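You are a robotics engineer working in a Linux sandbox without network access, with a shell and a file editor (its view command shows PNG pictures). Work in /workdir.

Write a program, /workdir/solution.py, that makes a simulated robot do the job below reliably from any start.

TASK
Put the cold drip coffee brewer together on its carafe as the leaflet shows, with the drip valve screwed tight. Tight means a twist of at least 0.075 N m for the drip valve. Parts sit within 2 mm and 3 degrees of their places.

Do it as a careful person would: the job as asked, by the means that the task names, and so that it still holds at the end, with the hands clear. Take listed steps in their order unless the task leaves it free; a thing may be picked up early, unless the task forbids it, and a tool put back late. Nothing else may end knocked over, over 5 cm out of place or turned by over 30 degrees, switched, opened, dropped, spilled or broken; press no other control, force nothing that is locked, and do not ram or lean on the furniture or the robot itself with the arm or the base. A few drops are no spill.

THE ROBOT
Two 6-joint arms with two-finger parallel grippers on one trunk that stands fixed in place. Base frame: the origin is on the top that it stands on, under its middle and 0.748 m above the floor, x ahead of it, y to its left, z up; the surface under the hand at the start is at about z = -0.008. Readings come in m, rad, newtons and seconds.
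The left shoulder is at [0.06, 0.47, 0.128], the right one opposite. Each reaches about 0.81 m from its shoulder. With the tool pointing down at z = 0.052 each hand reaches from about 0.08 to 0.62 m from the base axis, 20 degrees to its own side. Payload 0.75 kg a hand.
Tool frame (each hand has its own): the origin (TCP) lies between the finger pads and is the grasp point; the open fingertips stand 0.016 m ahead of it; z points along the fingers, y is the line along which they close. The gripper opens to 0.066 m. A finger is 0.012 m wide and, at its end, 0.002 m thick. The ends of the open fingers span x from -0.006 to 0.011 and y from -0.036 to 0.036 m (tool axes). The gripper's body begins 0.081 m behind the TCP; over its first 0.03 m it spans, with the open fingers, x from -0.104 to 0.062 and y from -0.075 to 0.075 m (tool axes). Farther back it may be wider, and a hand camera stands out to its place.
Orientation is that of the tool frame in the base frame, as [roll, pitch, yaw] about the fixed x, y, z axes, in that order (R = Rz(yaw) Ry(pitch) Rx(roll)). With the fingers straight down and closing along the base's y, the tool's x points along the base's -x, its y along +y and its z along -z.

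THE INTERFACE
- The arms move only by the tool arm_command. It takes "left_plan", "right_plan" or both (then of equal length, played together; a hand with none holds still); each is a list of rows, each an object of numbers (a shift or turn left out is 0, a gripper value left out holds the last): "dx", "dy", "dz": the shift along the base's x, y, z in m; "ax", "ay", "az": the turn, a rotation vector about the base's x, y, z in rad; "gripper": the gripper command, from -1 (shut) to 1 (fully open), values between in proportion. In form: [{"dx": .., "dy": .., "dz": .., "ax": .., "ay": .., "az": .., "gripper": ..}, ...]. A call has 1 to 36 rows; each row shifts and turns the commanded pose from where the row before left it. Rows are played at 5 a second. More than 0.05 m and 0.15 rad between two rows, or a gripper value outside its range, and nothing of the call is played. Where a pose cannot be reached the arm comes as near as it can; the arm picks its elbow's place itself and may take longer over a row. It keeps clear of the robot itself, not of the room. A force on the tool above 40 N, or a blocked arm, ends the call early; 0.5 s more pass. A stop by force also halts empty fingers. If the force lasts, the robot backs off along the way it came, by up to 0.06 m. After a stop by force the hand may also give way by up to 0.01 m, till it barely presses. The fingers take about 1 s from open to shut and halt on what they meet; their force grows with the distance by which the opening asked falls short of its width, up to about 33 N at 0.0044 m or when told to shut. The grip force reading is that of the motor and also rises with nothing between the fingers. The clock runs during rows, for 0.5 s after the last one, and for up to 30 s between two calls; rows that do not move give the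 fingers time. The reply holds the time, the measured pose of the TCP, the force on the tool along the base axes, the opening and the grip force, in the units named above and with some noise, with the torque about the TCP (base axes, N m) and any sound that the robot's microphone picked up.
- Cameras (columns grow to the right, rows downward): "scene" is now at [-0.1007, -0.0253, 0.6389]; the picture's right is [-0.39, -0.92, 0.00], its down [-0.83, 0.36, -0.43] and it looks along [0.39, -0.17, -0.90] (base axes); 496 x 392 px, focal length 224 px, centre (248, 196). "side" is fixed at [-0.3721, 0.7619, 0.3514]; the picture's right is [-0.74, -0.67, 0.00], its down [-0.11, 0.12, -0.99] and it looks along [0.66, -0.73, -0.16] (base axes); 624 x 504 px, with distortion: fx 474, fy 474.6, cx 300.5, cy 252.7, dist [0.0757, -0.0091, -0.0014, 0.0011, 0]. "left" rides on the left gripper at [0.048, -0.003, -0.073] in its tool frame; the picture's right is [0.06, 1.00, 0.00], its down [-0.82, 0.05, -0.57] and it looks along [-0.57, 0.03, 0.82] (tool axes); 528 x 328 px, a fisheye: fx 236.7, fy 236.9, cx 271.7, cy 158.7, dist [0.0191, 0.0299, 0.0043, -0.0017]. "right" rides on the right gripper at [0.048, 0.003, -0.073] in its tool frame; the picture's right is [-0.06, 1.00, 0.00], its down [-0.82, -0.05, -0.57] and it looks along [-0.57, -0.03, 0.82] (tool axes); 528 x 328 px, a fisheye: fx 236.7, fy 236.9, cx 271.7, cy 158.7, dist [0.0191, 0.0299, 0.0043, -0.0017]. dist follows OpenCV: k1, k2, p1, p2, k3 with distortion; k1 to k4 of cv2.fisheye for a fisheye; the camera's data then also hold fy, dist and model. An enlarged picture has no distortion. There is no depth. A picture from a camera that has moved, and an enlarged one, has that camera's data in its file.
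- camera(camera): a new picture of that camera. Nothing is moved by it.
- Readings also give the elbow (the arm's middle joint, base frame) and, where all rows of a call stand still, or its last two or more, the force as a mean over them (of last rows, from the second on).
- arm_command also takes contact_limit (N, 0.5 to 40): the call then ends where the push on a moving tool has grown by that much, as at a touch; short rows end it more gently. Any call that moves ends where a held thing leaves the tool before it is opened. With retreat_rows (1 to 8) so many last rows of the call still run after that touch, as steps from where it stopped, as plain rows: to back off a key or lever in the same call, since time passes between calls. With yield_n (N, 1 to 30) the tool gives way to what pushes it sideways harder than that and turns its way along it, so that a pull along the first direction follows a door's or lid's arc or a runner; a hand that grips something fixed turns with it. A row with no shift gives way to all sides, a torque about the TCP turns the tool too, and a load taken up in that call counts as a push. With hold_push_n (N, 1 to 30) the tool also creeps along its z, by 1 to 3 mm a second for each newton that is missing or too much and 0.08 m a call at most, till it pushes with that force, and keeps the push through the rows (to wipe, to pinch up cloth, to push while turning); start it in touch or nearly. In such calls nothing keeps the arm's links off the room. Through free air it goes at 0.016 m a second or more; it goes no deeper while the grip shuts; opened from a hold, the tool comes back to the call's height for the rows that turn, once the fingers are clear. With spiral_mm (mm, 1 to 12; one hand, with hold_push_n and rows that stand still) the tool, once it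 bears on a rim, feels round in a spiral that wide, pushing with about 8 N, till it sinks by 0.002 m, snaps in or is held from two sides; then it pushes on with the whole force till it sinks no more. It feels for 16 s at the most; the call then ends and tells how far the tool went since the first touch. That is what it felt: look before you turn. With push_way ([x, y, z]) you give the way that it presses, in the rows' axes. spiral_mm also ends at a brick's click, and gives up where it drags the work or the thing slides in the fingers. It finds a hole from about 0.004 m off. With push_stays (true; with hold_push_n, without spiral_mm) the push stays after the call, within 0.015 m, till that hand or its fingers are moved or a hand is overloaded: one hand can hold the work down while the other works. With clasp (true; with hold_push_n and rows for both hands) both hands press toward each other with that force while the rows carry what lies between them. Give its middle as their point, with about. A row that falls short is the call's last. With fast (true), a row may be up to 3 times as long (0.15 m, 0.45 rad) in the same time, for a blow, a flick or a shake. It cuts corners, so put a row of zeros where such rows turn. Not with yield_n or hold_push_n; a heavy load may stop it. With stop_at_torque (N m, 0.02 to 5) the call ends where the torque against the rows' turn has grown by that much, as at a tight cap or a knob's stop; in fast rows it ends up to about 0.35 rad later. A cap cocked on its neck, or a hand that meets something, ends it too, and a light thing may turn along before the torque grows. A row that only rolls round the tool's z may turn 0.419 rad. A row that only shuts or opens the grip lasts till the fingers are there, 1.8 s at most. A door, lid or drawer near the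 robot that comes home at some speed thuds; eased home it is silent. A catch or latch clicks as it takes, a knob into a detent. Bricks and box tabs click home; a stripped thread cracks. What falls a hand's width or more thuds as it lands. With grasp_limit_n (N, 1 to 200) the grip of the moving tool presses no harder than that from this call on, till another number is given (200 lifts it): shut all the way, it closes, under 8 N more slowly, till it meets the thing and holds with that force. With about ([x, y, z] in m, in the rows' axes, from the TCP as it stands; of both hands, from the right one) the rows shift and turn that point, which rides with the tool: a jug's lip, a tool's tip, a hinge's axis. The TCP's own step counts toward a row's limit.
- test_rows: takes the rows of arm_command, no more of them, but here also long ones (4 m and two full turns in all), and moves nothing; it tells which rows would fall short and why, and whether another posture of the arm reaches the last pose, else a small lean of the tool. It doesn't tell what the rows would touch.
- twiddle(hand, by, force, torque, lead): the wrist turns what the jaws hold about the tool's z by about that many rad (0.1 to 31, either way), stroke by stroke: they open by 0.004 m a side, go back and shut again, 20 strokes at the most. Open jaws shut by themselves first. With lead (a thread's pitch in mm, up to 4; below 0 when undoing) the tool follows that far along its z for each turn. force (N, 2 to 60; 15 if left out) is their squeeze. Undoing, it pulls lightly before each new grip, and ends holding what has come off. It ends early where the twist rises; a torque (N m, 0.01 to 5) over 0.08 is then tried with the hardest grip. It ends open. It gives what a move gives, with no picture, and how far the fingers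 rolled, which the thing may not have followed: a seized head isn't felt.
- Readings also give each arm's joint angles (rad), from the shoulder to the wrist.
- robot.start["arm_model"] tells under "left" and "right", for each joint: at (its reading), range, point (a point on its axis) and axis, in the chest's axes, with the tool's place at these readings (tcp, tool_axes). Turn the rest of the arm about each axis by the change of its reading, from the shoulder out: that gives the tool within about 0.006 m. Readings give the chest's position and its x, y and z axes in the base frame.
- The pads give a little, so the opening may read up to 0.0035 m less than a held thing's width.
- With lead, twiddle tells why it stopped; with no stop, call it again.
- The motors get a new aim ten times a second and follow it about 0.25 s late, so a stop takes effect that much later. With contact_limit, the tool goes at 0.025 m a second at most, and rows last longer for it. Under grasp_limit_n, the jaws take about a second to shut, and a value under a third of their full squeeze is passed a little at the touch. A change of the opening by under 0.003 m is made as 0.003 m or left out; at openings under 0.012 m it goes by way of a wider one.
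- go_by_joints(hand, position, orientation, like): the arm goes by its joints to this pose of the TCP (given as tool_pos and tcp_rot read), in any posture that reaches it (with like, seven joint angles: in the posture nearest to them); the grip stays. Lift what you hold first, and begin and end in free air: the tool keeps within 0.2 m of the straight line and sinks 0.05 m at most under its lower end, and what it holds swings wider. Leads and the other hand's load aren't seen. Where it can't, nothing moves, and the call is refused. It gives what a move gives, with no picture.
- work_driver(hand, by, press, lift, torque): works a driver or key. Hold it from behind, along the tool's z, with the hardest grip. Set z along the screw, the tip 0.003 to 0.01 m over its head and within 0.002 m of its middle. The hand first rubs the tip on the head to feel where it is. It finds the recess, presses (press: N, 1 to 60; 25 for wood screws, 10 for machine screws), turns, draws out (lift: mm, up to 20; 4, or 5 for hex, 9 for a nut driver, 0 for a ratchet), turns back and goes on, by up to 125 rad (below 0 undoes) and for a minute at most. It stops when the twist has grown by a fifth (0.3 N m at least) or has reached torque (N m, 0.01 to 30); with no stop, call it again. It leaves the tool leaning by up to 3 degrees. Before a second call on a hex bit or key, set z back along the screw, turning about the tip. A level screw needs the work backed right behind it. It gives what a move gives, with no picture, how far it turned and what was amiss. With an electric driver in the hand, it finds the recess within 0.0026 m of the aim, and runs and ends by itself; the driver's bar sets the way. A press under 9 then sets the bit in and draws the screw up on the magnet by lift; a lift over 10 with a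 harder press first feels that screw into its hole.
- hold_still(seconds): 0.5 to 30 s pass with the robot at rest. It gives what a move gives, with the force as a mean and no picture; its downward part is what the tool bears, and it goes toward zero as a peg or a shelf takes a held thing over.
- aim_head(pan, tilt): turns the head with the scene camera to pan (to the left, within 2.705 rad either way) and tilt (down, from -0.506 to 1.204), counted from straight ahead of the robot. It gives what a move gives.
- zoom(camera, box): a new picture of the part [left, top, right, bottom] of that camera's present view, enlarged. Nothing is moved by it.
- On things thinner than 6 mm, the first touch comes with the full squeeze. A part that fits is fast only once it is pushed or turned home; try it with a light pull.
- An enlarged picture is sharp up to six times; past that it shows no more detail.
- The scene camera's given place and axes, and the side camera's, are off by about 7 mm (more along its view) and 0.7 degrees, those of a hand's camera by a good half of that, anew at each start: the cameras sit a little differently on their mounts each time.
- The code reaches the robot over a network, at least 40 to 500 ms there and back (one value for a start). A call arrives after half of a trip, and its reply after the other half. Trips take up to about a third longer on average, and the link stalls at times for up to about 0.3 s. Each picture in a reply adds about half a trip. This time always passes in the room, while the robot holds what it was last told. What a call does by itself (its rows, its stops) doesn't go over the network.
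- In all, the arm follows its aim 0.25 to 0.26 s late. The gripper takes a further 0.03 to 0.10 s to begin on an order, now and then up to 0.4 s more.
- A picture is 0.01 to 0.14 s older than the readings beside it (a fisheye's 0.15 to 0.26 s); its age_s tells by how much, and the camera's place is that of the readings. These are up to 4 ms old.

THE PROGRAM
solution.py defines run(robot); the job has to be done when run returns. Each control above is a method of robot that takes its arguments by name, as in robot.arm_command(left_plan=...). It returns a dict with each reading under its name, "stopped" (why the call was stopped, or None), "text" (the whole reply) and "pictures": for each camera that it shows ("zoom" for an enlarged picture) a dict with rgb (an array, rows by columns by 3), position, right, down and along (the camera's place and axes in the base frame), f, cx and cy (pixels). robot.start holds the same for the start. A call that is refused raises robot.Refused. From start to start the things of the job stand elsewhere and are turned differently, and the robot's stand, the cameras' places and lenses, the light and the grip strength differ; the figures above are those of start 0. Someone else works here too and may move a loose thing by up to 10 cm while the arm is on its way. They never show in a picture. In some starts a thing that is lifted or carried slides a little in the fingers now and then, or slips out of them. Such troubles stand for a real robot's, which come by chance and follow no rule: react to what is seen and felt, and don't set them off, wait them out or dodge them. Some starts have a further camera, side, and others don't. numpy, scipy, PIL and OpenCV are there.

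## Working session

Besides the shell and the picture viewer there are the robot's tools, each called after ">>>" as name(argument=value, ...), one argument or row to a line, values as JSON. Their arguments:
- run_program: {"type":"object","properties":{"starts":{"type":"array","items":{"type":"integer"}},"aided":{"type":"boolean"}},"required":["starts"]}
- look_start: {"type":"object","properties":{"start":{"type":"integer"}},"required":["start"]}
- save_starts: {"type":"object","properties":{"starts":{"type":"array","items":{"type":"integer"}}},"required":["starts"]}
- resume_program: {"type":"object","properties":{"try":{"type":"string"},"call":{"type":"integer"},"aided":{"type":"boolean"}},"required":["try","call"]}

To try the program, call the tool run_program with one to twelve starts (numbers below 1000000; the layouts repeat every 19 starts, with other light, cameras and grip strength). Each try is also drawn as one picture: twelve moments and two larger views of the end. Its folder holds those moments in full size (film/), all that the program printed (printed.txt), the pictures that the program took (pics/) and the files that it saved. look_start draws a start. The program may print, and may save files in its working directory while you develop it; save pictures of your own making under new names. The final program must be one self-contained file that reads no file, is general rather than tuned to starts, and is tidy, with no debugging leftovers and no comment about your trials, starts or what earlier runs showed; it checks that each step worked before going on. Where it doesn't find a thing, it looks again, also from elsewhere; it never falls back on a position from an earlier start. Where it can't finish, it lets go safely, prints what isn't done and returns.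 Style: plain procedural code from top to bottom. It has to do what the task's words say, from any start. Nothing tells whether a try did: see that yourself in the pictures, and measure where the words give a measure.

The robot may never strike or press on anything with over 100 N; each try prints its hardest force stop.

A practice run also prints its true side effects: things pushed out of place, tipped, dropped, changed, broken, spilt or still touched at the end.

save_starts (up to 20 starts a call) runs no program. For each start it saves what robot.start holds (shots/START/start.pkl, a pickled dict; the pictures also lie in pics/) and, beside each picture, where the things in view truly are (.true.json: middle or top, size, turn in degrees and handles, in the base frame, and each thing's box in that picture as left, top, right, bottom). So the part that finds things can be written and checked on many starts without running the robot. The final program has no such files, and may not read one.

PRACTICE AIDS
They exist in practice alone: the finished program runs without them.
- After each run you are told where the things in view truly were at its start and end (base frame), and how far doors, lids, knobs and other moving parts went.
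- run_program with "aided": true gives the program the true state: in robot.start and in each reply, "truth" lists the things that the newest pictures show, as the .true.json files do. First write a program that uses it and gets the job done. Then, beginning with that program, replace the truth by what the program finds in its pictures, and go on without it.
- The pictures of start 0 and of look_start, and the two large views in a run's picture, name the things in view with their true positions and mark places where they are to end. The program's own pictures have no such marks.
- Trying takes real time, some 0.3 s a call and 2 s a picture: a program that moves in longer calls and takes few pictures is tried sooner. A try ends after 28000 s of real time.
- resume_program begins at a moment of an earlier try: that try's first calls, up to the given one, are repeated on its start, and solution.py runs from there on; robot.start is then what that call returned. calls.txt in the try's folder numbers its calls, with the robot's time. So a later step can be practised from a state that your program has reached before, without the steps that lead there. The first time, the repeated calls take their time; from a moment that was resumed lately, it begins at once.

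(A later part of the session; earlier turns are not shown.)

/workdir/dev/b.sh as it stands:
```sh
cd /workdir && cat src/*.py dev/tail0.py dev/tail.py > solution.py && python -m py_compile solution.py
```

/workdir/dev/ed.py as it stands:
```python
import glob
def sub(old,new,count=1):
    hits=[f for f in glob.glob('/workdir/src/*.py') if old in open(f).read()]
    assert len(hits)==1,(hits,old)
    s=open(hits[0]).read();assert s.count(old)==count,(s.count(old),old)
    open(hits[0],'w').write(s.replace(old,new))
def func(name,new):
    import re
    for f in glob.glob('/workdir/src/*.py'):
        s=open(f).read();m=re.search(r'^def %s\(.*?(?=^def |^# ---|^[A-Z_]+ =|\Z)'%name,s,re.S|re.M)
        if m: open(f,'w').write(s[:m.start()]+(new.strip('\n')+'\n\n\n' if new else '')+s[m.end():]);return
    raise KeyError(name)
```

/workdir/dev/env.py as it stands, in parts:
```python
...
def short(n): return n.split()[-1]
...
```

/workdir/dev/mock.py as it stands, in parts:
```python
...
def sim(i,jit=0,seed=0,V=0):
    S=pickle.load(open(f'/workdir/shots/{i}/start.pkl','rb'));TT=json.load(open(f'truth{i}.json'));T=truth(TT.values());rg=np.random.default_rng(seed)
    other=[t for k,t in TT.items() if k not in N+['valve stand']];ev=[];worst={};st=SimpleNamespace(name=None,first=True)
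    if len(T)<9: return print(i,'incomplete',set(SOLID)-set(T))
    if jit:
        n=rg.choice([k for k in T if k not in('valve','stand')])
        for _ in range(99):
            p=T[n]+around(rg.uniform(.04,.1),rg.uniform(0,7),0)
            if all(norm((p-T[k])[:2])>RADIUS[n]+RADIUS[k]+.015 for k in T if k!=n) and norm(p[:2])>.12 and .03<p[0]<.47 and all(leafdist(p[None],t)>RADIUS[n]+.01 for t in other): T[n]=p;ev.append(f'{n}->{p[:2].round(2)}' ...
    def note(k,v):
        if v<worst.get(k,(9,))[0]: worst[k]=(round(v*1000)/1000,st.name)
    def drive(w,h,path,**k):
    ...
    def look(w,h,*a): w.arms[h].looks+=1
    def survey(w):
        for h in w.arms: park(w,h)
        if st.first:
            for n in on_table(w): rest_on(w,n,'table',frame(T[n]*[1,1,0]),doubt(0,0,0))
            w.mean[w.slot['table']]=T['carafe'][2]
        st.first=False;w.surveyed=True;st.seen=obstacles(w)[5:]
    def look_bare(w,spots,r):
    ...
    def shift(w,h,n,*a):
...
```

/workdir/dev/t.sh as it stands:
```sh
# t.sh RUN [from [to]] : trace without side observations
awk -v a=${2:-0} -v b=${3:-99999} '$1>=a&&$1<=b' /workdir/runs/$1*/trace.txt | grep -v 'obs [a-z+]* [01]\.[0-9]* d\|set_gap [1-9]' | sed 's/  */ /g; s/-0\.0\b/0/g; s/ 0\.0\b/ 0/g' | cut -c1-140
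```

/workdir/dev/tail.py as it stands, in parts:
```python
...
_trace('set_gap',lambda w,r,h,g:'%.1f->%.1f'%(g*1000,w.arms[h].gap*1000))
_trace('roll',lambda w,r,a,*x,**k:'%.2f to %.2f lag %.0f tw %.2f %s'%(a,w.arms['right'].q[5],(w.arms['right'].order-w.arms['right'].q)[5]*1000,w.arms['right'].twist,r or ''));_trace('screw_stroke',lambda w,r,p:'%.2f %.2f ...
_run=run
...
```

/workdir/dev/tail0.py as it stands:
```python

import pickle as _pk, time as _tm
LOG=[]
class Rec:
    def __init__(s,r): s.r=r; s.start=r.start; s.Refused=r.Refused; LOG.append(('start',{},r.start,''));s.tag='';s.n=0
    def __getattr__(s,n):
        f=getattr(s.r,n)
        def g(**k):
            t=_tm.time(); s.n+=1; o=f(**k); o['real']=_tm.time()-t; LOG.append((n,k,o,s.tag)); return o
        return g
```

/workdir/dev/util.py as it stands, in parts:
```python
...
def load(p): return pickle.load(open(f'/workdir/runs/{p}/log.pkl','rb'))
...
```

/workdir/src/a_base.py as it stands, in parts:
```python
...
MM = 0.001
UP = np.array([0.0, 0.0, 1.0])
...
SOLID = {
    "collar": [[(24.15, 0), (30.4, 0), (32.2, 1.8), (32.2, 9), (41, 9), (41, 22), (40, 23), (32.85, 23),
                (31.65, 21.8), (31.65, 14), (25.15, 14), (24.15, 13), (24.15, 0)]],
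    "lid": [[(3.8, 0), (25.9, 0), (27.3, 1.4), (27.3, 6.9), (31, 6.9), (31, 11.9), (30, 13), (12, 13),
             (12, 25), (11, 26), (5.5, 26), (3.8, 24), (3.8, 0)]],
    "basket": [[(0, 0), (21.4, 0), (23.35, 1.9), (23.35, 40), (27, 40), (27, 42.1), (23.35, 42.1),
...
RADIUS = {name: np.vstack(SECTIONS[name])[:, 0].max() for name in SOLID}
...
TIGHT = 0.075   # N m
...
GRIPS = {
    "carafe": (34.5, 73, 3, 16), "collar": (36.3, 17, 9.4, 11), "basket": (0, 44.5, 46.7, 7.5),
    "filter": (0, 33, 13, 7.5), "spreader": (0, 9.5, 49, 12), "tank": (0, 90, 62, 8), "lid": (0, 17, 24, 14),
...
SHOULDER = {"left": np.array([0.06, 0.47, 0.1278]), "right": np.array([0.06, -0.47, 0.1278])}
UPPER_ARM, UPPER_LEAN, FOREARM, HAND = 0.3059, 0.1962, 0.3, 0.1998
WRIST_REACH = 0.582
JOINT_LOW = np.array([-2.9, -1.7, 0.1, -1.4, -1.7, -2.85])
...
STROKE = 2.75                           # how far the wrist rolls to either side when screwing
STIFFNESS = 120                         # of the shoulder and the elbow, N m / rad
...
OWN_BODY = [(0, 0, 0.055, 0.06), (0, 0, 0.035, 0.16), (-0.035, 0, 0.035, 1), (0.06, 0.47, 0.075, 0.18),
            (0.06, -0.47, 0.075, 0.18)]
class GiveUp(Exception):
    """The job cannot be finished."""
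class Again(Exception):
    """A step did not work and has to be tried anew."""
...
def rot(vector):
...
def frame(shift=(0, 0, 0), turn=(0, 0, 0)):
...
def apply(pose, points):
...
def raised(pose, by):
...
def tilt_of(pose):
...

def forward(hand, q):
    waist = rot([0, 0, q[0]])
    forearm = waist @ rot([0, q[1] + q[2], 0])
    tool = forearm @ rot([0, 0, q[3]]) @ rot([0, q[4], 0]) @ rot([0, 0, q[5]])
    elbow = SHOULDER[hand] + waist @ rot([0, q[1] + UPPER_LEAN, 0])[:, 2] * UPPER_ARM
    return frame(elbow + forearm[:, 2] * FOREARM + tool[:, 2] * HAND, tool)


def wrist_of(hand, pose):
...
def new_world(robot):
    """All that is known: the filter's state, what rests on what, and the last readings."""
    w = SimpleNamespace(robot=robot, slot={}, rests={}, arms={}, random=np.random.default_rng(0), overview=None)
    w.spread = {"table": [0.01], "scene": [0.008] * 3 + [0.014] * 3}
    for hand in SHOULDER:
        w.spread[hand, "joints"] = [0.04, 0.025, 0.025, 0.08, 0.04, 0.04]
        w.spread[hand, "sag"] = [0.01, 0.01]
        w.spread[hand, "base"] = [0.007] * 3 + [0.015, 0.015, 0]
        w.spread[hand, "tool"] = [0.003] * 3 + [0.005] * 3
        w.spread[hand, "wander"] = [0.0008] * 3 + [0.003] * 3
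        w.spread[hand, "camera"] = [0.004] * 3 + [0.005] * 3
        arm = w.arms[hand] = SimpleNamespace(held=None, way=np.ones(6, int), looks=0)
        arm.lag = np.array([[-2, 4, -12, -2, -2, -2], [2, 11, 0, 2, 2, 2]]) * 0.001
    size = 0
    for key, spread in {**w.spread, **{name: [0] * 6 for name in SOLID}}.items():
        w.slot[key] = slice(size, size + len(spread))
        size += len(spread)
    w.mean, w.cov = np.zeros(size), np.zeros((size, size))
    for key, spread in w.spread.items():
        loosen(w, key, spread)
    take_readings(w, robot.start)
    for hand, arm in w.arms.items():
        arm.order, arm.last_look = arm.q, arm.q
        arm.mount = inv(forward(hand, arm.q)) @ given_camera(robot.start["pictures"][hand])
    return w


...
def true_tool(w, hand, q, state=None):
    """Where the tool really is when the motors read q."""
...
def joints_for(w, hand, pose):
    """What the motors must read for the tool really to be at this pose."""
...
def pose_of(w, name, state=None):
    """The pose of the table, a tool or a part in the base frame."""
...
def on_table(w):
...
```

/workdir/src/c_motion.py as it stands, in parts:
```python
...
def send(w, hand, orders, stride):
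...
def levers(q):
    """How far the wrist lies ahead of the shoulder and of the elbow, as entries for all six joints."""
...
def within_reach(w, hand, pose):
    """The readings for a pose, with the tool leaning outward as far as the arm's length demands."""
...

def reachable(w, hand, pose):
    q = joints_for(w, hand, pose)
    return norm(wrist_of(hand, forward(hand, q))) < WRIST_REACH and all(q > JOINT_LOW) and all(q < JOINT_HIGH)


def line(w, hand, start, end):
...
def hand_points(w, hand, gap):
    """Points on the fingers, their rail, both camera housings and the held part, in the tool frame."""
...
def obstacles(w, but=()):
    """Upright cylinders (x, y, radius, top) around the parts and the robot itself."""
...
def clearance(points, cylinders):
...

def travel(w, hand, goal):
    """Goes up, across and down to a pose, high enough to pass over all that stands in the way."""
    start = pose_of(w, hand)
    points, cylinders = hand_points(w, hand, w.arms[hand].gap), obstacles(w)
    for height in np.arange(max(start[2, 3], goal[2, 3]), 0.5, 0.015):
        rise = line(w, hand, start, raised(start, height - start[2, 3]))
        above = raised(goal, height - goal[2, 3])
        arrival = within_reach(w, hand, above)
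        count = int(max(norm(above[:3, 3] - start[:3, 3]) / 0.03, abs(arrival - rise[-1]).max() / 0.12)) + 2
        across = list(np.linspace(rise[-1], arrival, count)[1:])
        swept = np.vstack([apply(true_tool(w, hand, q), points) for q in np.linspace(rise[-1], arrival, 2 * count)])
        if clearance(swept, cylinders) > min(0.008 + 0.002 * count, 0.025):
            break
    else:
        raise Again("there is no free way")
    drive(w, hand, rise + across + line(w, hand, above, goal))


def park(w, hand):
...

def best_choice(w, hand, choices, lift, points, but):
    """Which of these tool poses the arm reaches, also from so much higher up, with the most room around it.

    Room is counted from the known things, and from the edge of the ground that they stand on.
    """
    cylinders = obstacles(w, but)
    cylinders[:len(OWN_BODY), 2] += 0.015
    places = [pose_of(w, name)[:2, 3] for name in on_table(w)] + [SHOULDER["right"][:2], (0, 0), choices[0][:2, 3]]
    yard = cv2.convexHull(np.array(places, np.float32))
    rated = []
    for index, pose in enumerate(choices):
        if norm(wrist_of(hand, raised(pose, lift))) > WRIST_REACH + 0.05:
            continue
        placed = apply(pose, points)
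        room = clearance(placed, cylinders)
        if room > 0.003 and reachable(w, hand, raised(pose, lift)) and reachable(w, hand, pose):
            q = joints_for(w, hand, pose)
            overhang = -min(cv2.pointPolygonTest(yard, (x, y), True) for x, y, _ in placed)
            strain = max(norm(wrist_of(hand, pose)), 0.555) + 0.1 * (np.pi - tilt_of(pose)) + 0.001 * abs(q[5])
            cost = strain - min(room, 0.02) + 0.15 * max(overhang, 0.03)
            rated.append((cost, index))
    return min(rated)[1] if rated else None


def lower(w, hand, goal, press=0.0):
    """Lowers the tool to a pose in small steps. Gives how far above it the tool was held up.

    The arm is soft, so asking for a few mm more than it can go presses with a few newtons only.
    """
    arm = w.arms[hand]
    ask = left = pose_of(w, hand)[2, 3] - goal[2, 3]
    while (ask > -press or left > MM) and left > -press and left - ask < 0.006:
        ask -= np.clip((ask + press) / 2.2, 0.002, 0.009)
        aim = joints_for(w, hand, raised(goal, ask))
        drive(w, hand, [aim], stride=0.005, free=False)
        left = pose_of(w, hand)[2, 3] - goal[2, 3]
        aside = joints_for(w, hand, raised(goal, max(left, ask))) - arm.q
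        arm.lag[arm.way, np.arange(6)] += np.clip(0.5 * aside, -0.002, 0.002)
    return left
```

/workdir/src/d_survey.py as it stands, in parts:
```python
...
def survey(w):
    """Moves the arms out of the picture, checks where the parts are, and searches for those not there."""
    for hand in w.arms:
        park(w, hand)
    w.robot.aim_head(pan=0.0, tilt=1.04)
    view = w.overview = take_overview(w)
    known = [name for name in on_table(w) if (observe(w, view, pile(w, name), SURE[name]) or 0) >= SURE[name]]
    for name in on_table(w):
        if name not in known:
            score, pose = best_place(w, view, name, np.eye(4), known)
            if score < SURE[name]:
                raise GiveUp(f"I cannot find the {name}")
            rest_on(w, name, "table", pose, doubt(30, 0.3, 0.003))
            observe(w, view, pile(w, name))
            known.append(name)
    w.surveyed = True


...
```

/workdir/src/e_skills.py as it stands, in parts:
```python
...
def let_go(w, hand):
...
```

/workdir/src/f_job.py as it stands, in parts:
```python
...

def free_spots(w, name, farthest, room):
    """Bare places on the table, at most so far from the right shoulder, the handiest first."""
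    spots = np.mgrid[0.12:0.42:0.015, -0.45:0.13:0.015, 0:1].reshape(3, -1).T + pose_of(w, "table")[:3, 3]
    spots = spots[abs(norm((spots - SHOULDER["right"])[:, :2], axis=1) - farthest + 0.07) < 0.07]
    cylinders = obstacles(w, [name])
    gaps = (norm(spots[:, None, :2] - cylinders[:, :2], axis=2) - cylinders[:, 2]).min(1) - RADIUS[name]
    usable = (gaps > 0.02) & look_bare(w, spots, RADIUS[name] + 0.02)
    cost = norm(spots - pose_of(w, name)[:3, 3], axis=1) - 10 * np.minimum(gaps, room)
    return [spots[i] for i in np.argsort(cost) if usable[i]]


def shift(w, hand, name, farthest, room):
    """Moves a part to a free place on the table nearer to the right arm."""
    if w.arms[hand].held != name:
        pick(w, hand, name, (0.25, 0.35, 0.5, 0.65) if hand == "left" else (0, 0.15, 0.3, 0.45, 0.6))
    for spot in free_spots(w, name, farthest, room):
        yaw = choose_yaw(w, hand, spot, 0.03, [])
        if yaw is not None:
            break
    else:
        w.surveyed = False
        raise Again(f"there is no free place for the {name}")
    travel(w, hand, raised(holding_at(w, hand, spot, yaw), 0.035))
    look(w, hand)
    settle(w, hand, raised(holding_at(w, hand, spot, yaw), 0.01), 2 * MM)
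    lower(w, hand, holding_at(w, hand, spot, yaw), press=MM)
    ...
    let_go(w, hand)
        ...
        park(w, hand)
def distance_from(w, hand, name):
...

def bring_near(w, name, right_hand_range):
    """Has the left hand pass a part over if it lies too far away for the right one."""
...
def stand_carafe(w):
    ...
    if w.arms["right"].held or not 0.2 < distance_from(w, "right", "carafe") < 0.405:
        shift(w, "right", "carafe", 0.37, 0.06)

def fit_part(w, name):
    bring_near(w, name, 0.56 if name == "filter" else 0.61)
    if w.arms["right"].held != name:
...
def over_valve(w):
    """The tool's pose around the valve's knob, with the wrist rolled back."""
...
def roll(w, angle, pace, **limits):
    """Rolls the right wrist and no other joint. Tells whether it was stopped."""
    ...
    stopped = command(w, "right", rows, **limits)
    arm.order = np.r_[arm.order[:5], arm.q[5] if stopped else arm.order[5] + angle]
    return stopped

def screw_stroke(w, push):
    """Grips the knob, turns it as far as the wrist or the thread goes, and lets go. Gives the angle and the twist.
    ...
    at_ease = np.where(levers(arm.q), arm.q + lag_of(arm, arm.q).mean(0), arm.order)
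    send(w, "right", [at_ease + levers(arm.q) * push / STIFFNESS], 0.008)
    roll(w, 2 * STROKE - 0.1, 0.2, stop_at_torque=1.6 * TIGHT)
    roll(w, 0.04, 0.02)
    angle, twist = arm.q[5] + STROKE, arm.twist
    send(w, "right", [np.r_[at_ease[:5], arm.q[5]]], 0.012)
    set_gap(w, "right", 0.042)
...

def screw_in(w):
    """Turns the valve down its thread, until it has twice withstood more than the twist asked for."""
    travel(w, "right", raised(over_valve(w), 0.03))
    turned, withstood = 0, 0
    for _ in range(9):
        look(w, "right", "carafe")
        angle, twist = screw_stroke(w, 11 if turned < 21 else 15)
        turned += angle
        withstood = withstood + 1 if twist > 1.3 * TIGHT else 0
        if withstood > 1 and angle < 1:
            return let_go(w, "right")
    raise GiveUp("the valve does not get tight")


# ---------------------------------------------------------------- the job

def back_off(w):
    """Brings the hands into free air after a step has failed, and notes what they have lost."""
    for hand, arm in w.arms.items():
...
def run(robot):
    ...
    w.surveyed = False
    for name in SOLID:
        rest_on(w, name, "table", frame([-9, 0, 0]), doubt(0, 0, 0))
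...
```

```bash
cd /workdir/dev && cat > p4.py <<'E'
from ed import *
sub('''def travel(''','''def room_at(w, hand, q, points, cylinders):
    """The least distance of the arm's links and of the hand's points from the cylinders."""
    tool = true_tool(w, hand, q)
    wrist = apply(tool, -UP * HAND)
    links = np.vstack([np.linspace(elbow_of(hand, q), wrist, 12), np.linspace(wrist, apply(tool, -UP * 0.11), 4)])
    return min(clearance(apply(tool, points), cylinders), clearance(links, cylinders) - LINK_RADIUS)


def travel(''')
sub('''def forward(hand, q):
    waist = rot([0, 0, q[0]])
    forearm = waist @ rot([0, q[1] + q[2], 0])
''','''def elbow_of(hand, q):
    return SHOULDER[hand] + rot([0, 0, q[0]]) @ rot([0, q[1] + UPPER_LEAN, 0])[:, 2] * UPPER_ARM


def forward(hand, q):
    forearm = rot([0, 0, q[0]]) @ rot([0, q[1] + q[2], 0])
''')
sub('''    elbow = SHOULDER[hand] + waist @ rot([0, q[1] + UPPER_LEAN, 0])[:, 2] * UPPER_ARM
    return frame(elbow + ''','''    return frame(elbow_of(hand, q) + ''')
sub('WRIST_REACH = 0.582','WRIST_REACH, LINK_RADIUS = 0.582, 0.04')
func('travel','''
def travel(w, hand, goal):
    """Goes up, across and down to a pose, over or around all that stands in the way."""
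    start = pose_of(w, hand)
    points, cylinders = hand_points(w, hand, w.arms[hand].gap), obstacles(w)
    for height in np.arange(max(start[2, 3], goal[2, 3]), 0.45, 0.015):
        over_start, over_goal = raised(start, height - start[2, 3]), raised(goal, height - goal[2, 3])
        first, last = within_reach(w, hand, over_start), within_reach(w, hand, over_goal)
        count = int(max(norm((over_goal - over_start)[:3, 3]) / 0.03, abs(last - first).max() / 0.12)) + 2
        for swerve in (0, 0.15, -0.15):
            across = np.linspace(first, last, 2 * count + 1)
            across[:, 0] += swerve * np.sin(np.linspace(0, np.pi, len(across)))
            if all(room_at(w, hand, q, points, cylinders) > min(0.006 + 0.002 * count, 0.02) for q in across[1:]):
                path = [*line(w, hand, start, over_start), *across[2::2], *line(w, hand, over_goal, goal)]
                return drive(w, hand, path)
    raise Again("there is no free way")
''')
func('best_choice','''
def overhang(w, points):
    """How far the points lie outside the ground between the robot and the parts, where other things may stand."""
    places = [pose_of(w, name)[:2, 3] for name in on_table(w)] + [SHOULDER["right"][:2], (0, 0)]
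    ground = cv2.convexHull(np.array(places, np.float32))
    return np.array([-cv2.pointPolygonTest(ground, (x, y), True) for x, y, _ in points])


def best_choice(w, hand, choices, lift, points, but):
    """Which of these tool poses the arm reaches with most ease and room, also from so much higher up."""
    cylinders = obstacles(w, but)
    cylinders[:len(OWN_BODY), 2] += 0.02
    rated = []
    for index, pose in enumerate(choices):
        if norm(wrist_of(hand, raised(pose, lift))) > WRIST_REACH + 0.05:
            continue
        q = joints_for(w, hand, pose)
        room = room_at(w, hand, q, points, cylinders)
        if room > 0.003 and reachable(hand, q) and reachable(hand, joints_for(w, hand, raised(pose, lift))):
            strain = max(norm(wrist_of(hand, pose)), 0.555) + 0.1 * (np.pi - tilt_of(pose)) + 0.001 * abs(q[5])
            rated.append((strain - min(room, 0.02) + 0.15 * max(*overhang(w, apply(pose, points)), 0.03), index))
    return min(rated)[1] if rated else None
''')
sub('''def reachable(w, hand, pose):
    q = joints_for(w, hand, pose)
''','''def reachable(hand, q):
''')
sub('''    places = [pose_of(w, name)[:2, 3] for name in on_table(w)] + [SHOULDER["right"][:2], (0, 0)]
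    ground = cv2.convexHull(np.array(places, np.float32))
''','''    ground = cv2.convexHull(np.array([SHOULDER["right"][:2], (0, 0), *w.places], np.float32))
''')
sub('''    w.surveyed = True
''','''    w.places += [pose_of(w, name)[:2, 3] for name in known]
    w.surveyed = True
''')
sub('''random=np.random.default_rng(0), overview=None)''','''random=np.random.default_rng(0),
                        overview=None, surveyed=False, places=[])''')
sub('''    w.surveyed = False
    for name in SOLID:''','''    for name in SOLID:''')
sub('''- 10 * np.minimum(gaps, room)
''','''- 10 * np.minimum(gaps, room)
    cost += 3 * np.maximum(overhang(w, spots), -0.03)
''')
s=open('mock.py').read()
s=s.replace("st.first=False;","st.first=False;w.places+=[pose_of(w,n)[:2,3] for n in on_table(w)];").replace("    if len(T)<9:","    T.setdefault('stand',T.get('valve'))\n    if len(T)<9:")
open('mock.py','w').write(s)
E
python p4.py; (python mock.py 0 1 0 1 2 3 4 5 6 7 8 > /tmp/a &  python mock.py 0 1 9 10 11 12 13 14 15 16 17 18 > /tmp/b; wait; cat /tmp/a /tmp/b); bash b.sh
```

```text
0 0 r:col r:bas l:fil.2 r:fil l:spr.2 r:spr r:tan r:lid r:val {'tea': (0.011, 'valve')}
1 0 r:col r:bas l:fil.3 r:fil r:spr r:tan r:lid r:val 
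2 0 r:car [ 0.12 -0.23] r:col l:bas.3 r:bas l:fil.2 r:fil l:spr.2 r:spr r:tan r:lid r:val 
3 0 r:car [ 0.14 -0.15] r:col r:bas l:fil.2 r:fil r:spr r:tan r:lid r:val 
4 0 r:car [ 0.12 -0.11] r:col r:bas l:fil.2 r:fil r:spr r:tan r:lid r:val 
5 0 l:col.3 r:col r:bas l:fil.2 r:fil r:spr l:tan.3 r:tan r:lid r:val 
6 0 r:car [ 0.27 -0.29] l:col.2 r:col r:bas r:fil l:spr.2 r:spr r:tan r:lid r:val 
7 0 r:car.5 [ 0.15 -0.23] r:col r:bas r:fil r:spr r:tan r:lid r:val 
8 0 r:col r:bas l:fil.3 r:fil l:spr.2 r:spr r:tan r:lid r:val 
9 0 r:col r:bas.1 r:fil l:spr.2 r:spr r:tan r:lid.1 r:val 
10 0 r:car [ 0.27 -0.21] l:col.3 r:col r:bas l:fil.2 r:fil r:spr r:tan r:lid r:val 
11 0 r:car [ 0.14 -0.18] r:col r:bas.2 l:fil.2 r:fil l:spr.2 r:spr r:tan r:lid r:val 
12 0 r:col r:bas l:fil.2 r:fil r:spr r:tan r:lid r:val 
13 0 r:car [ 0.27 -0.29] r:col r:bas l:fil.2 r:fil r:spr r:tan r:lid r:val 
14 0 l:col.2 GIVEUP collar there is no free place for the collar 
15 0 r:col r:bas l:fil.3 r:fil l:spr.2 r:spr r:tan r:lid.3 r:val 
16 0 r:car [ 0.21 -0.29] r:col.3 l:bas.3 r:bas l:fil.3 r:fil r:spr.2 r:tan r:lid r:val 
17 0 r:car [ 0.15 -0.12] l:col.2 r:col l:bas.3 r:bas l:fil.3 r:fil r:spr.2 r:tan r:lid r:val 
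18 0 r:col r:bas l:fil.3 r:fil r:spr.2 r:tan r:lid r:val 
```

```bash
cd /workdir/dev && cat > p5.py <<'E'
from ed import *
func('free_spots','''
def free_spots(w, name, farthest, room):
    """Bare places on the table, at most so far from the right shoulder, the handiest first."""
    spots = np.mgrid[0.12:0.42:0.015, -0.45:0.13:0.015, 0:1].reshape(3, -1).T + pose_of(w, "table")[:3, 3]
    reach = norm((spots - SHOULDER["right"])[:, :2], axis=1)
    cylinders = obstacles(w, [name])
    gaps = (norm(spots[:, None, :2] - cylinders[:, :2], axis=2) - cylinders[:, 2]).min(1) - RADIUS[name]
    usable = (reach > 0.21) & (reach < farthest) & (gaps > 0.015) & look_bare(w, spots, RADIUS[name] + 0.012)
    cost = norm(spots - pose_of(w, name)[:3, 3], axis=1) - 10 * np.minimum(gaps, room)
    cost += 3 * np.maximum(overhang(w, spots), -0.03) + 3 * np.maximum(reach, farthest - 0.05)
    return [spots[i] for i in np.argsort(cost) if usable[i]]
''')
func('bring_near','''
def bring_near(w, name, farthest):
    """Has the left hand pass a part over if it lies too far away for the right one."""
    far = distance_from(w, "right", name) > max(farthest, distance_from(w, "left", name))
    if w.arms["left"].held == name or (far and name in on_table(w) and free_spots(w, name, farthest - 0.015, 0)):
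        park(w, "right")
        shift(w, "left", name, farthest - 0.015, 0.04)
''')
sub('"carafe", 0.37, 0.06','"carafe", 0.39, 0.06')
sub('0.56 if name == "filter" else 0.61','0.565 if name == "filter" else 0.6')
E
python p5.py; (python mock.py 0 1 14 15; python mock.py 1 3 > /tmp/a &  python mock.py 3 5 > /tmp/b; wait; cat /tmp/a /tmp/b); bash b.sh
```

```text
14 0 l:col.2 r:col r:bas l:fil.3 r:fil r:spr r:tan r:lid r:val.1 
15 0 r:col r:bas l:fil.3 r:fil l:spr.2 r:spr r:tan l:lid.2 r:lid r:val 
0 1 filter->[0.39 0.12] r:col r:bas l:fil.2 r:fil l:spr.2 r:spr r:tan r:lid r:val {'tea': (0.011, 'valve')}
17 1 filter->[0.42 0.22] r:car [ 0.14 -0.14] l:col.3 r:col l:bas.2 r:bas l:fil.3 r:fil r:spr.2 r:tan r:lid r:val {'thing': (0.01, 'filter')}
0 2 tank->[ 0.37 -0.31] r:col r:bas l:fil.2 r:fil l:spr.2 r:spr r:tan r:lid r:val {'tea': (0.011, 'valve')}
3 2 tank->[ 0.46 -0.36] r:car [ 0.14 -0.15] r:col r:bas l:fil.2 r:fil r:spr r:tan r:lid r:val {'tea': (-0.011, 'tank')}
0 3 tank->[ 0.36 -0.31] r:col r:bas l:fil.2 r:fil l:spr.2 r:spr r:tan r:lid r:val {'tea': (0.011, 'valve')}
3 3 tank->[ 0.45 -0.36] r:car [ 0.14 -0.15] r:col r:bas l:fil.2 r:fil r:spr r:tan r:lid r:val {'tea': (-0.013, 'tank')}
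0 4 tank->[ 0.38 -0.24] r:col r:bas l:fil.2 r:fil l:spr.2 r:spr r:tan r:lid r:val {'tea': (0.011, 'valve')}
```

>>> run_program(
  starts=[3],
  aided=true,
)

```text
start 3: the program crashed; ended at 1185 s after 662 calls; force stops 0; side effects: none; picture: runs/020_start3/film.png
truly, at the start (base frame, m): glass carafe middle [0.343, 0.034, 0.041], turned -132.0 degrees; wooden collar middle [0.107, 0.099, 0.01], turned -92.0 degrees; grounds basket middle [0.25, -0.087, 0.025], turned 64.0 degrees; mesh filter middle [0.205, 0.195, 0.019], turned 172.0 degrees; drip spreader middle [0.133, -0.013, 0.007], turned 99.0 degrees; drip tank middle [0.407, -0.326, 0.052], turned 76.0 degrees; wooden tank lid middle [0.314, -0.173, 0.012], turned -8.0 degrees; drip valve middle [0.268, -0.31, 0.054], turned 116.0 degrees; tea set leaflet middle [0.434, -0.636, 0.131], turned -88.0 degrees; ball top middle [0.345, 0.248, 0.023], turned 92.0 degrees; small orange button middle [0.256, 0.252, 0.011], turned 92.0 degrees; dust washer middle [0.343, 0.314, 0.02], turned 92.0 degrees; small black button middle [0.195, 0.25, 0.011], turned 92.0 degrees; valve stand middle [0.269, -0.31, 0.021], turned -64.0 degrees; peg board middle [0.343, 0.312, 0.011], turned -88.0 degrees; small black button middle [0.254, 0.313, 0.011], turned 92.0 degrees
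truly, at the end (base frame, m): glass carafe middle [0.134, -0.133, 0.041], turned 169.0 degrees; wooden collar middle [0.134, -0.133, 0.087], turned 24.0 degrees; grounds basket middle [0.134, -0.133, 0.076], turned -18.0 degrees; mesh filter middle [0.134, -0.133, 0.073], turned 69.0 degrees; drip spreader middle [0.134, -0.132, 0.105], turned 87.0 degrees; drip tank middle [0.134, -0.133, 0.143], turned 153.0 degrees; wooden tank lid middle [0.134, -0.133, 0.202], turned 177.0 degrees; drip valve middle [0.134, -0.133, 0.182], turned -57.0 degrees; arcade stick case middle [0.269, 0.575, 0.044], turned -88.0 degrees; small black button middle [0.252, 0.374, 0.011], turned 92.0 degrees; shaft sleeve middle [0.341, 0.372, 0.021], turned 92.0 degrees; small black button middle [0.191, 0.372, 0.011], turned 92.0 degrees; small black button middle [0.254, 0.313, 0.011], turned 92.0 degrees; small orange button middle [0.193, 0.311, 0.011], turned 92.0 degrees; dust washer middle [0.343, 0.314, 0.02], turned 92.0 degrees; peg board middle [0.343, 0.312, 0.011], turned -88.0 degrees
real 1785 s, calls 1656 s
Traceback (most recent call last):
  File "solution.py", line 1197, in run
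    try: _run(r)
         ~~~~^^^
  File "solution.py", line 1127, in run
    keep_trying(w, screw_in)
    ~~~~~~~~~~~^^^^^^^^^^^^^
  File "solution.py", line 1212, in keep_trying
    return _kt(w,step,*a)
  File "solution.py", line 1114, in keep_trying
    raise GiveUp(reason)
<run_path>.GiveUp: the fingers did not close on the valve
```

```bash
cd /workdir/dev && python sm.py 020; n=$(grep "STEP ('g'" ../runs/020*/trace.txt | awk '{print $1}'); bash t.sh 020 $n $((n+75)) | sed 's/+++++++/+/'
```

```text
== 020_start3
   36 lower [0.0 -0.6 -4.2][-0.2 0.0 -0.1] n=5
   39 !! Again('stopped in row 8 (right hand): the held thing left the tool; the commanded pose is now the measured one')
   61 !! Again('the carafe is not where it was')
   117 lower [2.3 -0.1 1.0][0.1 -0.0 -0.1] n=4
   457 !! Again('the fingers did not close on the valve')
   498 !! Again('the fingers did not close on the valve')
   540 !! Again('the fingers did not close on the valve')
   638 obs carafe+++++++ 0.46 0.75 d [-1.1 7.9 -0.0] on tank [0.9 1.4 40.2] ax [-0.9 -0.8]
   657 !! Again('the fingers did not close on the valve')
    stand_@2(r)(r)(r) collar@106 basket@137 filter@173(l) spread@243 tank@274 lid@310 valve@345 g@386 [5.44 0.02] [5.43 0.03] [5.42 0.02] [2.87 0.10] [5.45 0.06] [0.50 0.07] [0.10 0.01] [0.15 0.10] [0.23 0.09] [2.78 0.04] [0.72 0.09] [5.42 0.07] [1.73 0.08] [0.76 0.06] [1.36 0.02]
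   min cara 0.13 coll 0.79 cara+ 0.45 bask 0.83 filt 0.80 spre 0.87 tank 0.66 lid 0.76 stan+ 0.85 valv 0.80
 386 obs carafe+ 0.77 0.78 d [0.2 0.2 -1.0] on tank [0.0 0.5 43.0] ax [0.1 0.3]
 386 STEP ('g',)
 386 screw_in
 387 travel [136 -149 270][0.1 0 0.8][0.4 -0.2 0.2] n=1
 388 obs carafe+ 0.74 0.73 d [-0.2 0 0.5] on tank [0 0.6 42.8] ax [0.1 0.2]
 389 settle [-0.4 0.4 1.7][-0.1 -0.1 -0.1] n=1
 390 set_gap 0->20.7 n=1
 392 roll 5.40 to 2.65 lag 2 tw 0.01 n=1
 393 roll 0.04 to 2.69 lag 3 tw 0.04 n=1
 396 roll -5.44 to -2.74 lag -10 tw -0.02 n=1
 396 screw_stroke 5.44 0.02 n=8
 397 obs carafe+ 0.74 0.74 d [0.3 -0.3 -0.5] on tank [0.1 0.7 42.3] ax [0 0.2]
 399 settle [-0.5 -0.3 0][0.1 0.1 -0.2] n=2
 400 set_gap 0->20.7 n=1
 402 roll 5.40 to 2.64 lag -1 tw 0.07 n=1
 403 roll 0.04 to 2.68 lag 4 tw 0.06 n=1
 406 roll -5.43 to -2.74 lag -5 tw -0.03 n=1
 406 screw_stroke 5.43 0.03 n=9
 407 obs carafe+ 0.75 0.74 d [0.8 -1.0 -0.4] on tank [0.3 0.7 41.7] ax [-0.2 0.1]
 409 settle [0.1 0 1.0][0.3 0.2 0.2] n=2
 410 set_gap 0->20.7 n=1
 412 roll 5.40 to 2.64 lag -2 tw 0.04 n=1
 413 roll 0.04 to 2.67 lag 4 tw 0.05 n=1
 416 roll -5.42 to -2.74 lag -9 tw -0.03 n=1
 416 screw_stroke 5.42 0.02 n=9
 417 obs carafe+ 0.73 0.73 d [-0.2 -0.3 -0.5] on tank [0.3 0.8 41.2] ax [-0.2 0]
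 419 settle [0.3 -0.4 -0.2][0 -0.1 0.1] n=2
 420 set_gap 0->20.7 n=1
 422 roll 5.40 to 0.10 lag 0 tw -0.17 stopped in row 16 (right hand): the torque grew by the amount asked; the commanded pose is now the mea
 423 roll 0.04 to 0.12 lag 21 tw 0.11 n=1
 426 roll -2.87 to -2.76 lag 12 tw -0.01 n=1
 426 screw_stroke 2.87 0.10 n=9
 427 obs carafe+ 0.77 0.77 d [0.6 -0.4 -0.4] on tank [0.4 0.8 41.0] ax [-0.3 -0.1]
 432 settle [-0.8 -3.1 4.1][-0.9 0.5 0] n=5
 433 set_gap 0->20.7 n=1
 435 roll 5.40 to 2.66 lag 8 tw 0.11 n=1
 436 roll 0.04 to 2.70 lag 9 tw 0.09 n=1
 439 roll -5.45 to -2.76 lag 10 tw -0.02 n=1
 439 screw_stroke 5.45 0.06 n=12
 440 obs carafe+ 0.74 0.75 d [-0.2 3.3 -0.3] on tank [0.4 0.9 40.8] ax [-0.3 -0.2]
 443 settle [-0.2 -0.4 0.6][0.0 0.1 0] n=3
 444 set_gap 0->20.7 n=1
 446 roll 5.40 to -2.26 lag 0 tw -0.19 stopped in row 4 (right hand): the torque grew by the amount asked; the commanded pose is now the mea
 447 roll 0.04 to -2.25 lag 21 tw 0.09 n=1
 450 roll -0.50 to -2.75 lag 5 tw -0.02 n=1
 450 screw_stroke 0.50 0.07 n=10
 451 obs carafe+ 0.45 0.44 d [-0.1 1.1 0.1] on tank [0.5 1.0 40.8] ax [-0.3 -0.2]
 456 settle [-0.2 -0.5 -2.0][-0.4 0.7 -0.6] n=5
 457 set_gap 0->0.0 n=1
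 457 !! Again('the fingers did not close on the valve')
 457 back_off
 458 let_go right
```

```bash
cd /workdir/dev && bash t.sh 020 30 104; cat > tt.py <<'E'
from env import *
L=load(sys.argv[1]);n=0;last=None
for m,k,o,t in L[1:]:
    if m=='resume': n=k['call']
    if m in('obs','drive','resume'): continue
    n+=1
    for x in o.get('truth',[]):
        if short(x['name'])==sys.argv[2] and int(sys.argv[3])<=n<=int(sys.argv[4]):
            v=(x['centre'],x['tilt'])
            if v!=last: print(n,o['time_s'],*v,o['right_tool_pos'],o['right_finger_gap'],o['right_gripper_force']);last=v
E
python tt.py 020_start3 carafe 1 100
```

```text
 31 settle [-0.4 -0.1 2.3][0.0 0.2 -0.2] n=1
 36 lower [0.0 -0.6 -4.2][-0.2 0 -0.1] n=5
 37 set_gap 0->4.2 n=1
 38 obs carafe 0.74 0.74 d [1.6 -2.3 0.2] on right [0.1 -34.1 -4.6] ax [-8.6 0.5]
 39 !! Again('stopped in row 8 (right hand): the held thing left the tool; the commanded pose is now the measured one')
 39 back_off
 40 let_go right
 44 survey
 45 travel [250 -470 298][-1.1 0.1 -0.1][0.3 0.3 0.4] n=1
 58 shift right carafe
 58 pick right carafe
 60 travel [327 2 143][0.1 2.1 -3.1][-0.4 0 0.3] n=2
 61 obs carafe 0.11 0.13 d [0.0 0 0] on table [342.4 32.8 0] ax [0.2 0]
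 61 !! Again('the carafe is not where it was')
 61 back_off
 63 survey
 65 travel [250 -470 298][-0.7 0.7 -3.5][-0.2 0.7 0] n=2
 78 shift right carafe
 78 pick right carafe
 79 travel [248 20 143][-0.8 0 0.7][0.5 -0.1 0] n=1
 80 obs carafe 0.67 0.67 d [-0.3 0.4 0.1] on table [280.8 10.7 0] ax [0.1 -0.1]
 81 settle [0.1 -0.3 0.9][0.2 0 -0.2] n=1
 82 obs carafe 0.67 0.67 d [-0.2 -0.1 -0.1] on table [280.1 10.7 0.1] ax [0.2 0]
 84 settle [0.6 0.5 1.9][0.1 -0.1 0.3] n=1
 89 lower [0.0 -0.1 -0.1][0.1 0 0] n=5
 90 set_gap 0->2.8 n=1
 91 obs carafe 0.69 0.69 d [0.0 0 0.1] on right [-0.2 -33.9 -0.1] ax [-0.2 0]
 93 obs carafe 0.70 0.70 d [-0.1 0 0] on right [-0.2 -33.8 -0.1] ax [-0.1 0]
 94 travel [102 -140 126][-0.2 1.5 -1.8][-0.3 0.1 -0.2] n=1
 95 obs carafe 0.62 0.62 d [-0.1 0 0] on right [-0.2 -33.8 -0.1] ax [-0.1 -0.1]
 96 settle [-0.1 -0.2 -2.7][-0.3 0.2 -0.2] n=1
 102 lower [-0.8 1.0 1.0][0.7 0.1 -0.1] n=6
 102 let_go right
1 0.9 [0.343, 0.034, 0.041] 0 [0.3956, -0.4708, 0.2267] 0.0661 0.1
37 72.2 [0.344, 0.032, 0.042] 1 [0.3108, 0.0229, 0.0852] 0.0042 21.8
39 75.7 [0.343, 0.03, 0.041] 0 [0.311, 0.0236, 0.1209] 0.0 15.2
60 109.7 [0.282, 0.008, 0.042] 0 [0.3273, 0.0018, 0.1383] 0.0655 0.1Traceback (most recent call last):
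  File "/workdir/dev/tt.py", line 10, in <module>
    if v!=last: print(n,o['time_s'],*v,o['right_tool_pos'],o['right_finger_gap'],o['right_gripper_force']);last=v
                        ~^^^^^^^^^^
KeyError: 'time_s'
```

```bash
cd /workdir/dev && cat > p6.py <<'E'
from ed import *
sub('''    while (ask > -press or left > MM) and left > -press and left - ask < 0.006:
        ask -= np.clip((ask + press) / 2.2, 0.002, 0.009)
''','''    while left > MM - press * (ask > -press) and left - ask < 0.006:
        ask = max(-press, ask - np.clip((ask + press) / 2.2, 0.002, 0.009)) if ask > -press else ask - 0.0015
''')
sub('(34.5, 73, 3, 16)','(34.5, 75, 3, 16)')
sub('''    arm.order = np.r_[arm.order[:5], arm.q[5] if stopped else arm.order[5] + angle]
''','''    arm.order = arm.q if stopped else arm.order + [0, 0, 0, 0, 0, angle]
    if stopped and "torque" not in stopped:
        raise Again(stopped)
''')
sub('''    send(w, "right", [at_ease + levers(arm.q) * push / STIFFNESS], 0.008)
    roll(w, 2 * STROKE - 0.1, 0.2, stop_at_torque=1.6 * TIGHT)
    roll(w, 0.04, 0.02)
    angle, twist = arm.q[5] + STROKE, arm.twist
''','''    pushing, twist = at_ease + levers(arm.q) * push / STIFFNESS, 0
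    send(w, "right", [pushing], 0.008)
    if roll(w, 2 * STROKE - 0.2, 0.2, stop_at_torque=1.5 * TIGHT):
        send(w, "right", [np.r_[pushing[:5], arm.q[5]]], 0.008)
        for _ in range(8):
            roll(w, 0.04, 0.015)
            twist = max(twist, arm.twist)
            if twist > 2.2 * TIGHT:
                break
    angle = arm.q[5] + STROKE
''')
func('screw_in','''
def screw_in(w):
    """Turns the valve down its thread until it withstands more than the twist asked for.

    If it does so before the end of its three turns, a new grip has to confirm that.
    """
    travel(w, "right", raised(over_valve(w), 0.03))
    turned, was_tight = 0, False
    for _ in range(8):
        look(w, "right", "carafe")
        angle, twist = screw_stroke(w, 12 if turned < 19 else 16)
        turned += angle
        tight = twist > 1.3 * TIGHT
        if tight and (turned > 17 or (was_tight and angle < 1)):
            return let_go(w, "right")
        was_tight = tight
    raise GiveUp("the valve does not get tight")
''')
s=open('tt.py').read().replace("if v!=last:","if v!=last and 'time_s' in o:").replace("v=(x['centre'],x['tilt'])","v=(x['centre'],x['tilt'],x['yaw'])");open('tt.py','w').write(s)
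s=open('tail.py').read().replace("r or ''));","(r or '')[:16])+_rel());")
s+='''
def _rel():
    o=[l[2] for l in LOG[-5:] if 'truth' in l[2]]
    T={x['name'].split()[-1]:x for x in o[-1]['truth']} if o else {}
    return ' rel %d tank %d tilt %d'%((T['valve']['yaw']-T['tank']['yaw'])%360,T['tank']['yaw'],T['tank']['tilt']) if 'valve' in T and 'tank' in T else ''
'''
open('tail.py','w').write(s)
E
python p6.py; bash b.sh
```

```text
(no output)
```

>>> run_program(
  starts=[4,5],
  aided=true,
)

```text
start 4: the program crashed; ended at 496 s after 273 calls; force stops 4, the hardest at 40 N; side effects: wj basket is still touched; picture: runs/021_start4/film.png
truly, at the start (base frame, m): glass carafe middle [0.221, -0.065, 0.04], turned 18.0 degrees; wooden collar middle [0.174, -0.255, 0.009], turned -137.0 degrees; grounds basket middle [0.143, 0.062, 0.024], turned 151.0 degrees; mesh filter middle [0.406, 0.012, 0.018], turned -133.0 degrees; drip spreader middle [0.255, 0.05, 0.006], turned 111.0 degrees; drip tank middle [0.351, -0.084, 0.051], turned -13.0 degrees; wooden tank lid middle [0.409, -0.288, 0.011], turned 93.0 degrees; drip valve middle [0.284, -0.271, 0.053], turned 92.0 degrees; valve stand middle [0.285, -0.271, 0.02], turned -88.0 degrees; brewer leaflet middle [0.561, 0.014, 0.13], turned -97.0 degrees; ball top middle [0.392, 0.287, 0.022], turned 87.0 degrees; small orange button middle [0.304, 0.299, 0.01], turned 87.0 degrees; small black button middle [0.243, 0.302, 0.01], turned 87.0 degrees; tea set leaflet middle [0.4, -0.601, 0.13], turned -93.0 degrees; small black button middle [0.307, 0.36, 0.01], turned 87.0 degrees; dust washer middle [0.396, 0.353, 0.019], turned 87.0 degrees
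truly, at the end (base frame, m): glass carafe middle [0.131, -0.106, 0.04], turned 48.0 degrees; wooden collar middle [0.131, -0.107, 0.086], turned 161.0 degrees; grounds basket middle [0.263, 0.085, 0.09], turned -77.0 degrees; mesh filter middle [0.263, 0.085, 0.087], turned -96.0 degrees; drip spreader middle [0.263, 0.085, 0.006], turned 107.0 degrees; drip tank middle [0.351, -0.084, 0.051], turned -13.0 degrees; wooden tank lid middle [0.409, -0.288, 0.011], turned 93.0 degrees; drip valve middle [0.284, -0.271, 0.053], turned 92.0 degrees; small orange button middle [0.304, 0.299, 0.01], turned 87.0 degrees; small black button middle [0.243, 0.302, 0.01], turned 87.0 degrees; ball top middle [0.392, 0.287, 0.022], turned 87.0 degrees; small black button middle [0.25, 0.424, 0.01], turned 87.0 degrees; small black button middle [0.31, 0.421, 0.01], turned 87.0 degrees; brewer leaflet middle [0.561, 0.014, 0.13], turned -97.0 degrees; small black button middle [0.307, 0.36, 0.01], turned 87.0 degrees; small orange button middle [0.246, 0.363, 0.01], turned 87.0 degrees
real 561 s, calls 509 s
Traceback (most recent call last):
  File "solution.py", line 1209, in run
    try: _run(r)
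         ~~~~^^^
  File "solution.py", line 1138, in run
    keep_trying(w, fit_part, name)
    ~~~~~~~~~~~^^^^^^^^^^^^^^^^^^^
  File "solution.py", line 1224, in keep_trying
    return _kt(w,step,*a)
  File "solution.py", line 1126, in keep_trying
    raise GiveUp(reason)
<run_path>.GiveUp: stopped in row 2 (right hand): the force on the tool passed its limit at 40 N (the readings are from after the stop); the commanded pose is now the measured one

start 5: the program ran to its end; ended at 639 s after 367 calls; force stops 0; side effects: none; picture: runs/021_start5/film.png
truly, at the start (base frame, m): glass carafe middle [0.334, -0.292, 0.034], turned -135.0 degrees; wooden collar middle [0.225, 0.129, 0.003], turned -24.0 degrees; grounds basket middle [0.225, 0.016, 0.018], turned 48.0 degrees; mesh filter middle [0.201, 0.238, 0.012], turned 116.0 degrees; drip spreader middle [0.305, -0.063, 0.0], turned 66.0 degrees; drip tank middle [0.437, 0.041, 0.045], turned -5.0 degrees; wooden tank lid middle [0.151, -0.152, 0.005], turned -57.0 degrees; drip valve middle [0.193, -0.268, 0.047], turned 56.0 degrees; shaft sleeve middle [0.441, 0.37, 0.014], turned 77.0 degrees; small black button middle [0.355, 0.395, 0.004], turned 77.0 degrees; arcade stick case middle [0.423, 0.584, 0.037], turned -103.0 degrees; small black button middle [0.296, 0.408, 0.004], turned 77.0 degrees; dust washer middle [0.428, 0.314, 0.013], turned 77.0 degrees; small black button middle [0.342, 0.335, 0.004], turned 77.0 degrees; small orange button middle [0.283, 0.349, 0.004], turned 77.0 degrees; peg board middle [0.428, 0.312, 0.004], turned -103.0 degrees
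truly, at the end (base frame, m): glass carafe middle [0.334, -0.293, 0.034], turned -136.0 degrees; wooden collar middle [0.335, -0.293, 0.08], turned -77.0 degrees; grounds basket middle [0.335, -0.294, 0.069], turned 107.0 degrees; mesh filter middle [0.334, -0.294, 0.066], turned 135.0 degrees; drip spreader middle [0.335, -0.294, 0.098], turned 135.0 degrees; drip tank middle [0.336, -0.294, 0.136], turned -9.0 degrees; wooden tank lid middle [0.336, -0.293, 0.195], turned -2.0 degrees; drip valve middle [0.336, -0.294, 0.175], turned 122.0 degrees; tea set leaflet middle [0.276, -0.628, 0.125], turned -103.0 degrees; small black button middle [0.296, 0.408, 0.004], turned 77.0 degrees; small orange button middle [0.283, 0.349, 0.004], turned 77.0 degrees; small black button middle [0.355, 0.395, 0.004], turned 77.0 degrees; small black button middle [0.342, 0.335, 0.004], turned 77.0 degrees; small black button middle [0.269, 0.289, 0.004], turned 77.0 degrees; arcade stick case middle [0.423, 0.584, 0.037], turned -103.0 degrees; shaft sleeve middle [0.441, 0.37, 0.014], turned 77.0 degrees
real 819 s, calls 736 s
```

```bash
cd /workdir/dev && python sm.py 021; grep roll ../runs/021_start5/trace.txt | tail -8| sed 's/  */ /g'; n=$(grep "STEP ('fit_part', 'spreader" ../runs/021_start4/trace.txt | awk '{print $1}'); bash t.sh 021_start4 $((n-12)) $((n+28))
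```

```text
== 021_start4
   194 !! Again('stopped in row 2 (right hand): the force on the tool passed its limit at 40 N (the readings are from after the stop)
   218 !! Again('stopped in row 4 (right hand): the force on the tool passed its limit at 40 N (the readings are from after the stop)
   243 !! Again('stopped in row 2 (right hand): the force on the tool passed its limit at 40 N (the readings are from after the stop)
   268 !! Again('stopped in row 2 (right hand): the force on the tool passed its limit at 40 N (the readings are from after the stop)
    stand_@2(r) collar@48 basket@80 filter@118(l) spread@186
   min cara 0.63 coll 0.86 cara+ 0.51 bask 0.87 filt 0.44 spre 0.48
== 021_start5
   34 lower [-2.1 -0.4 -1.0][0.1 0.4 -0.1] n=4
    stand_@2 collar@17 basket@53 filter@89(l) spread@164 tank@194(l) lid@252 valve@288 g@325 [5.29 -0.04] [5.30 -0.02] [5.29 -0.02] [3.28 0.12]
   min coll 0.85 cara 0.75 cara+ 0.65 bask 0.87 filt 0.82 spre 0.84 tank 0.72 lid 0.84 stan+ 0.89 valv 0.89
 342 roll -5.30 to -2.74 lag -9 tw -0.02 rel 247 tank -5 tilt 0 n=1
 348 roll 5.30 to 2.54 lag 5 tw 0.03 rel 306 tank -6 tilt 0 n=1
 351 roll -5.29 to -2.74 lag -5 tw 0.02 rel 306 tank -6 tilt 0 n=1
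 356 roll 5.30 to 0.43 lag 0 tw -0.16 stopped in row 1 rel 131 tank -8 tilt 0 n=1
 358 roll 0.04 to 0.45 lag 27 tw 0.12 rel 130 tank -8 tilt 0 n=1
 359 roll 0.04 to 0.48 lag 32 tw 0.13 rel 131 tank -9 tilt 0 n=1
 360 roll 0.04 to 0.53 lag 28 tw 0.17 rel 131 tank -10 tilt 0 n=1
 363 roll -3.28 to -2.76 lag 7 tw -0.05 rel 131 tank -9 tilt 0 n=1
 181 lower [-0.6 0.8 -1.7][0.2 0 0.4] n=10
 182 obs filter 0.84 0.87 d [0 0 0.3] on right [-1.4 0 -0.7] ax [0.0 0.2]
 182 let_go right
 185 inspect filter
 186 obs carafe+++ 0.50 0.51 d [0.7 -0.8 -0.5] on basket [0.2 -0.6 2.7] ax [0 0.1]
 186 obs filter 0.28 0.44 d [0.0 0 0] on basket [0.2 -0.6 2.7] ax [0 0.1]
 186 STEP ('fit_part', 'spreader')
 186 pick right spreader
 188 travel [257 46 71][2.4 -1.1 -0.9][0.1 0 0] n=1
 189 obs spreader 0.48 0.47 d [0.3 -0.1 -0.2] on table [259.5 48.8 -0.1] ax [0 0]
 194 !! Again('stopped in row 2 (right hand): the force on the tool passed its limit at 40 N (the readings are from after the stop); the com
 194 back_off
 195 let_go right
 199 survey
 201 travel [250 -470 298][1.3 1.9 -6.0][0.1 0.9 0.2] n=2
 214 pick right spreader
```

```bash
cd /workdir/dev && python sh.py 021_start4 182 -186; python tt.py 021_start4 basket 178 187; grep -A3 '^ 182.*let_go' ../runs/021_start4/trace.txt
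```

```text
178 300.2 [0.132, -0.104, 0.075] 0 -68.0 [0.1324, -0.1016, 0.1037] 0.0119 21.2
183 306.8 [0.131, -0.104, 0.075] 0 -68.0 [0.1324, -0.101, 0.0993] 0.0189 0.0
184 309.2 [0.132, -0.104, 0.116] 0 -68.0 [0.1331, -0.1013, 0.1406] 0.0191 0.0
185 315.1 [0.132, -0.104, 0.118] 0 -67.0 [0.1331, -0.1016, 0.1425] 0.0191 0.1
 182    let_go right
 183      set_gap 19.4->18.9 n=1
 185      set_gap 66.0->19.1 n=1
 185  inspect filter
```

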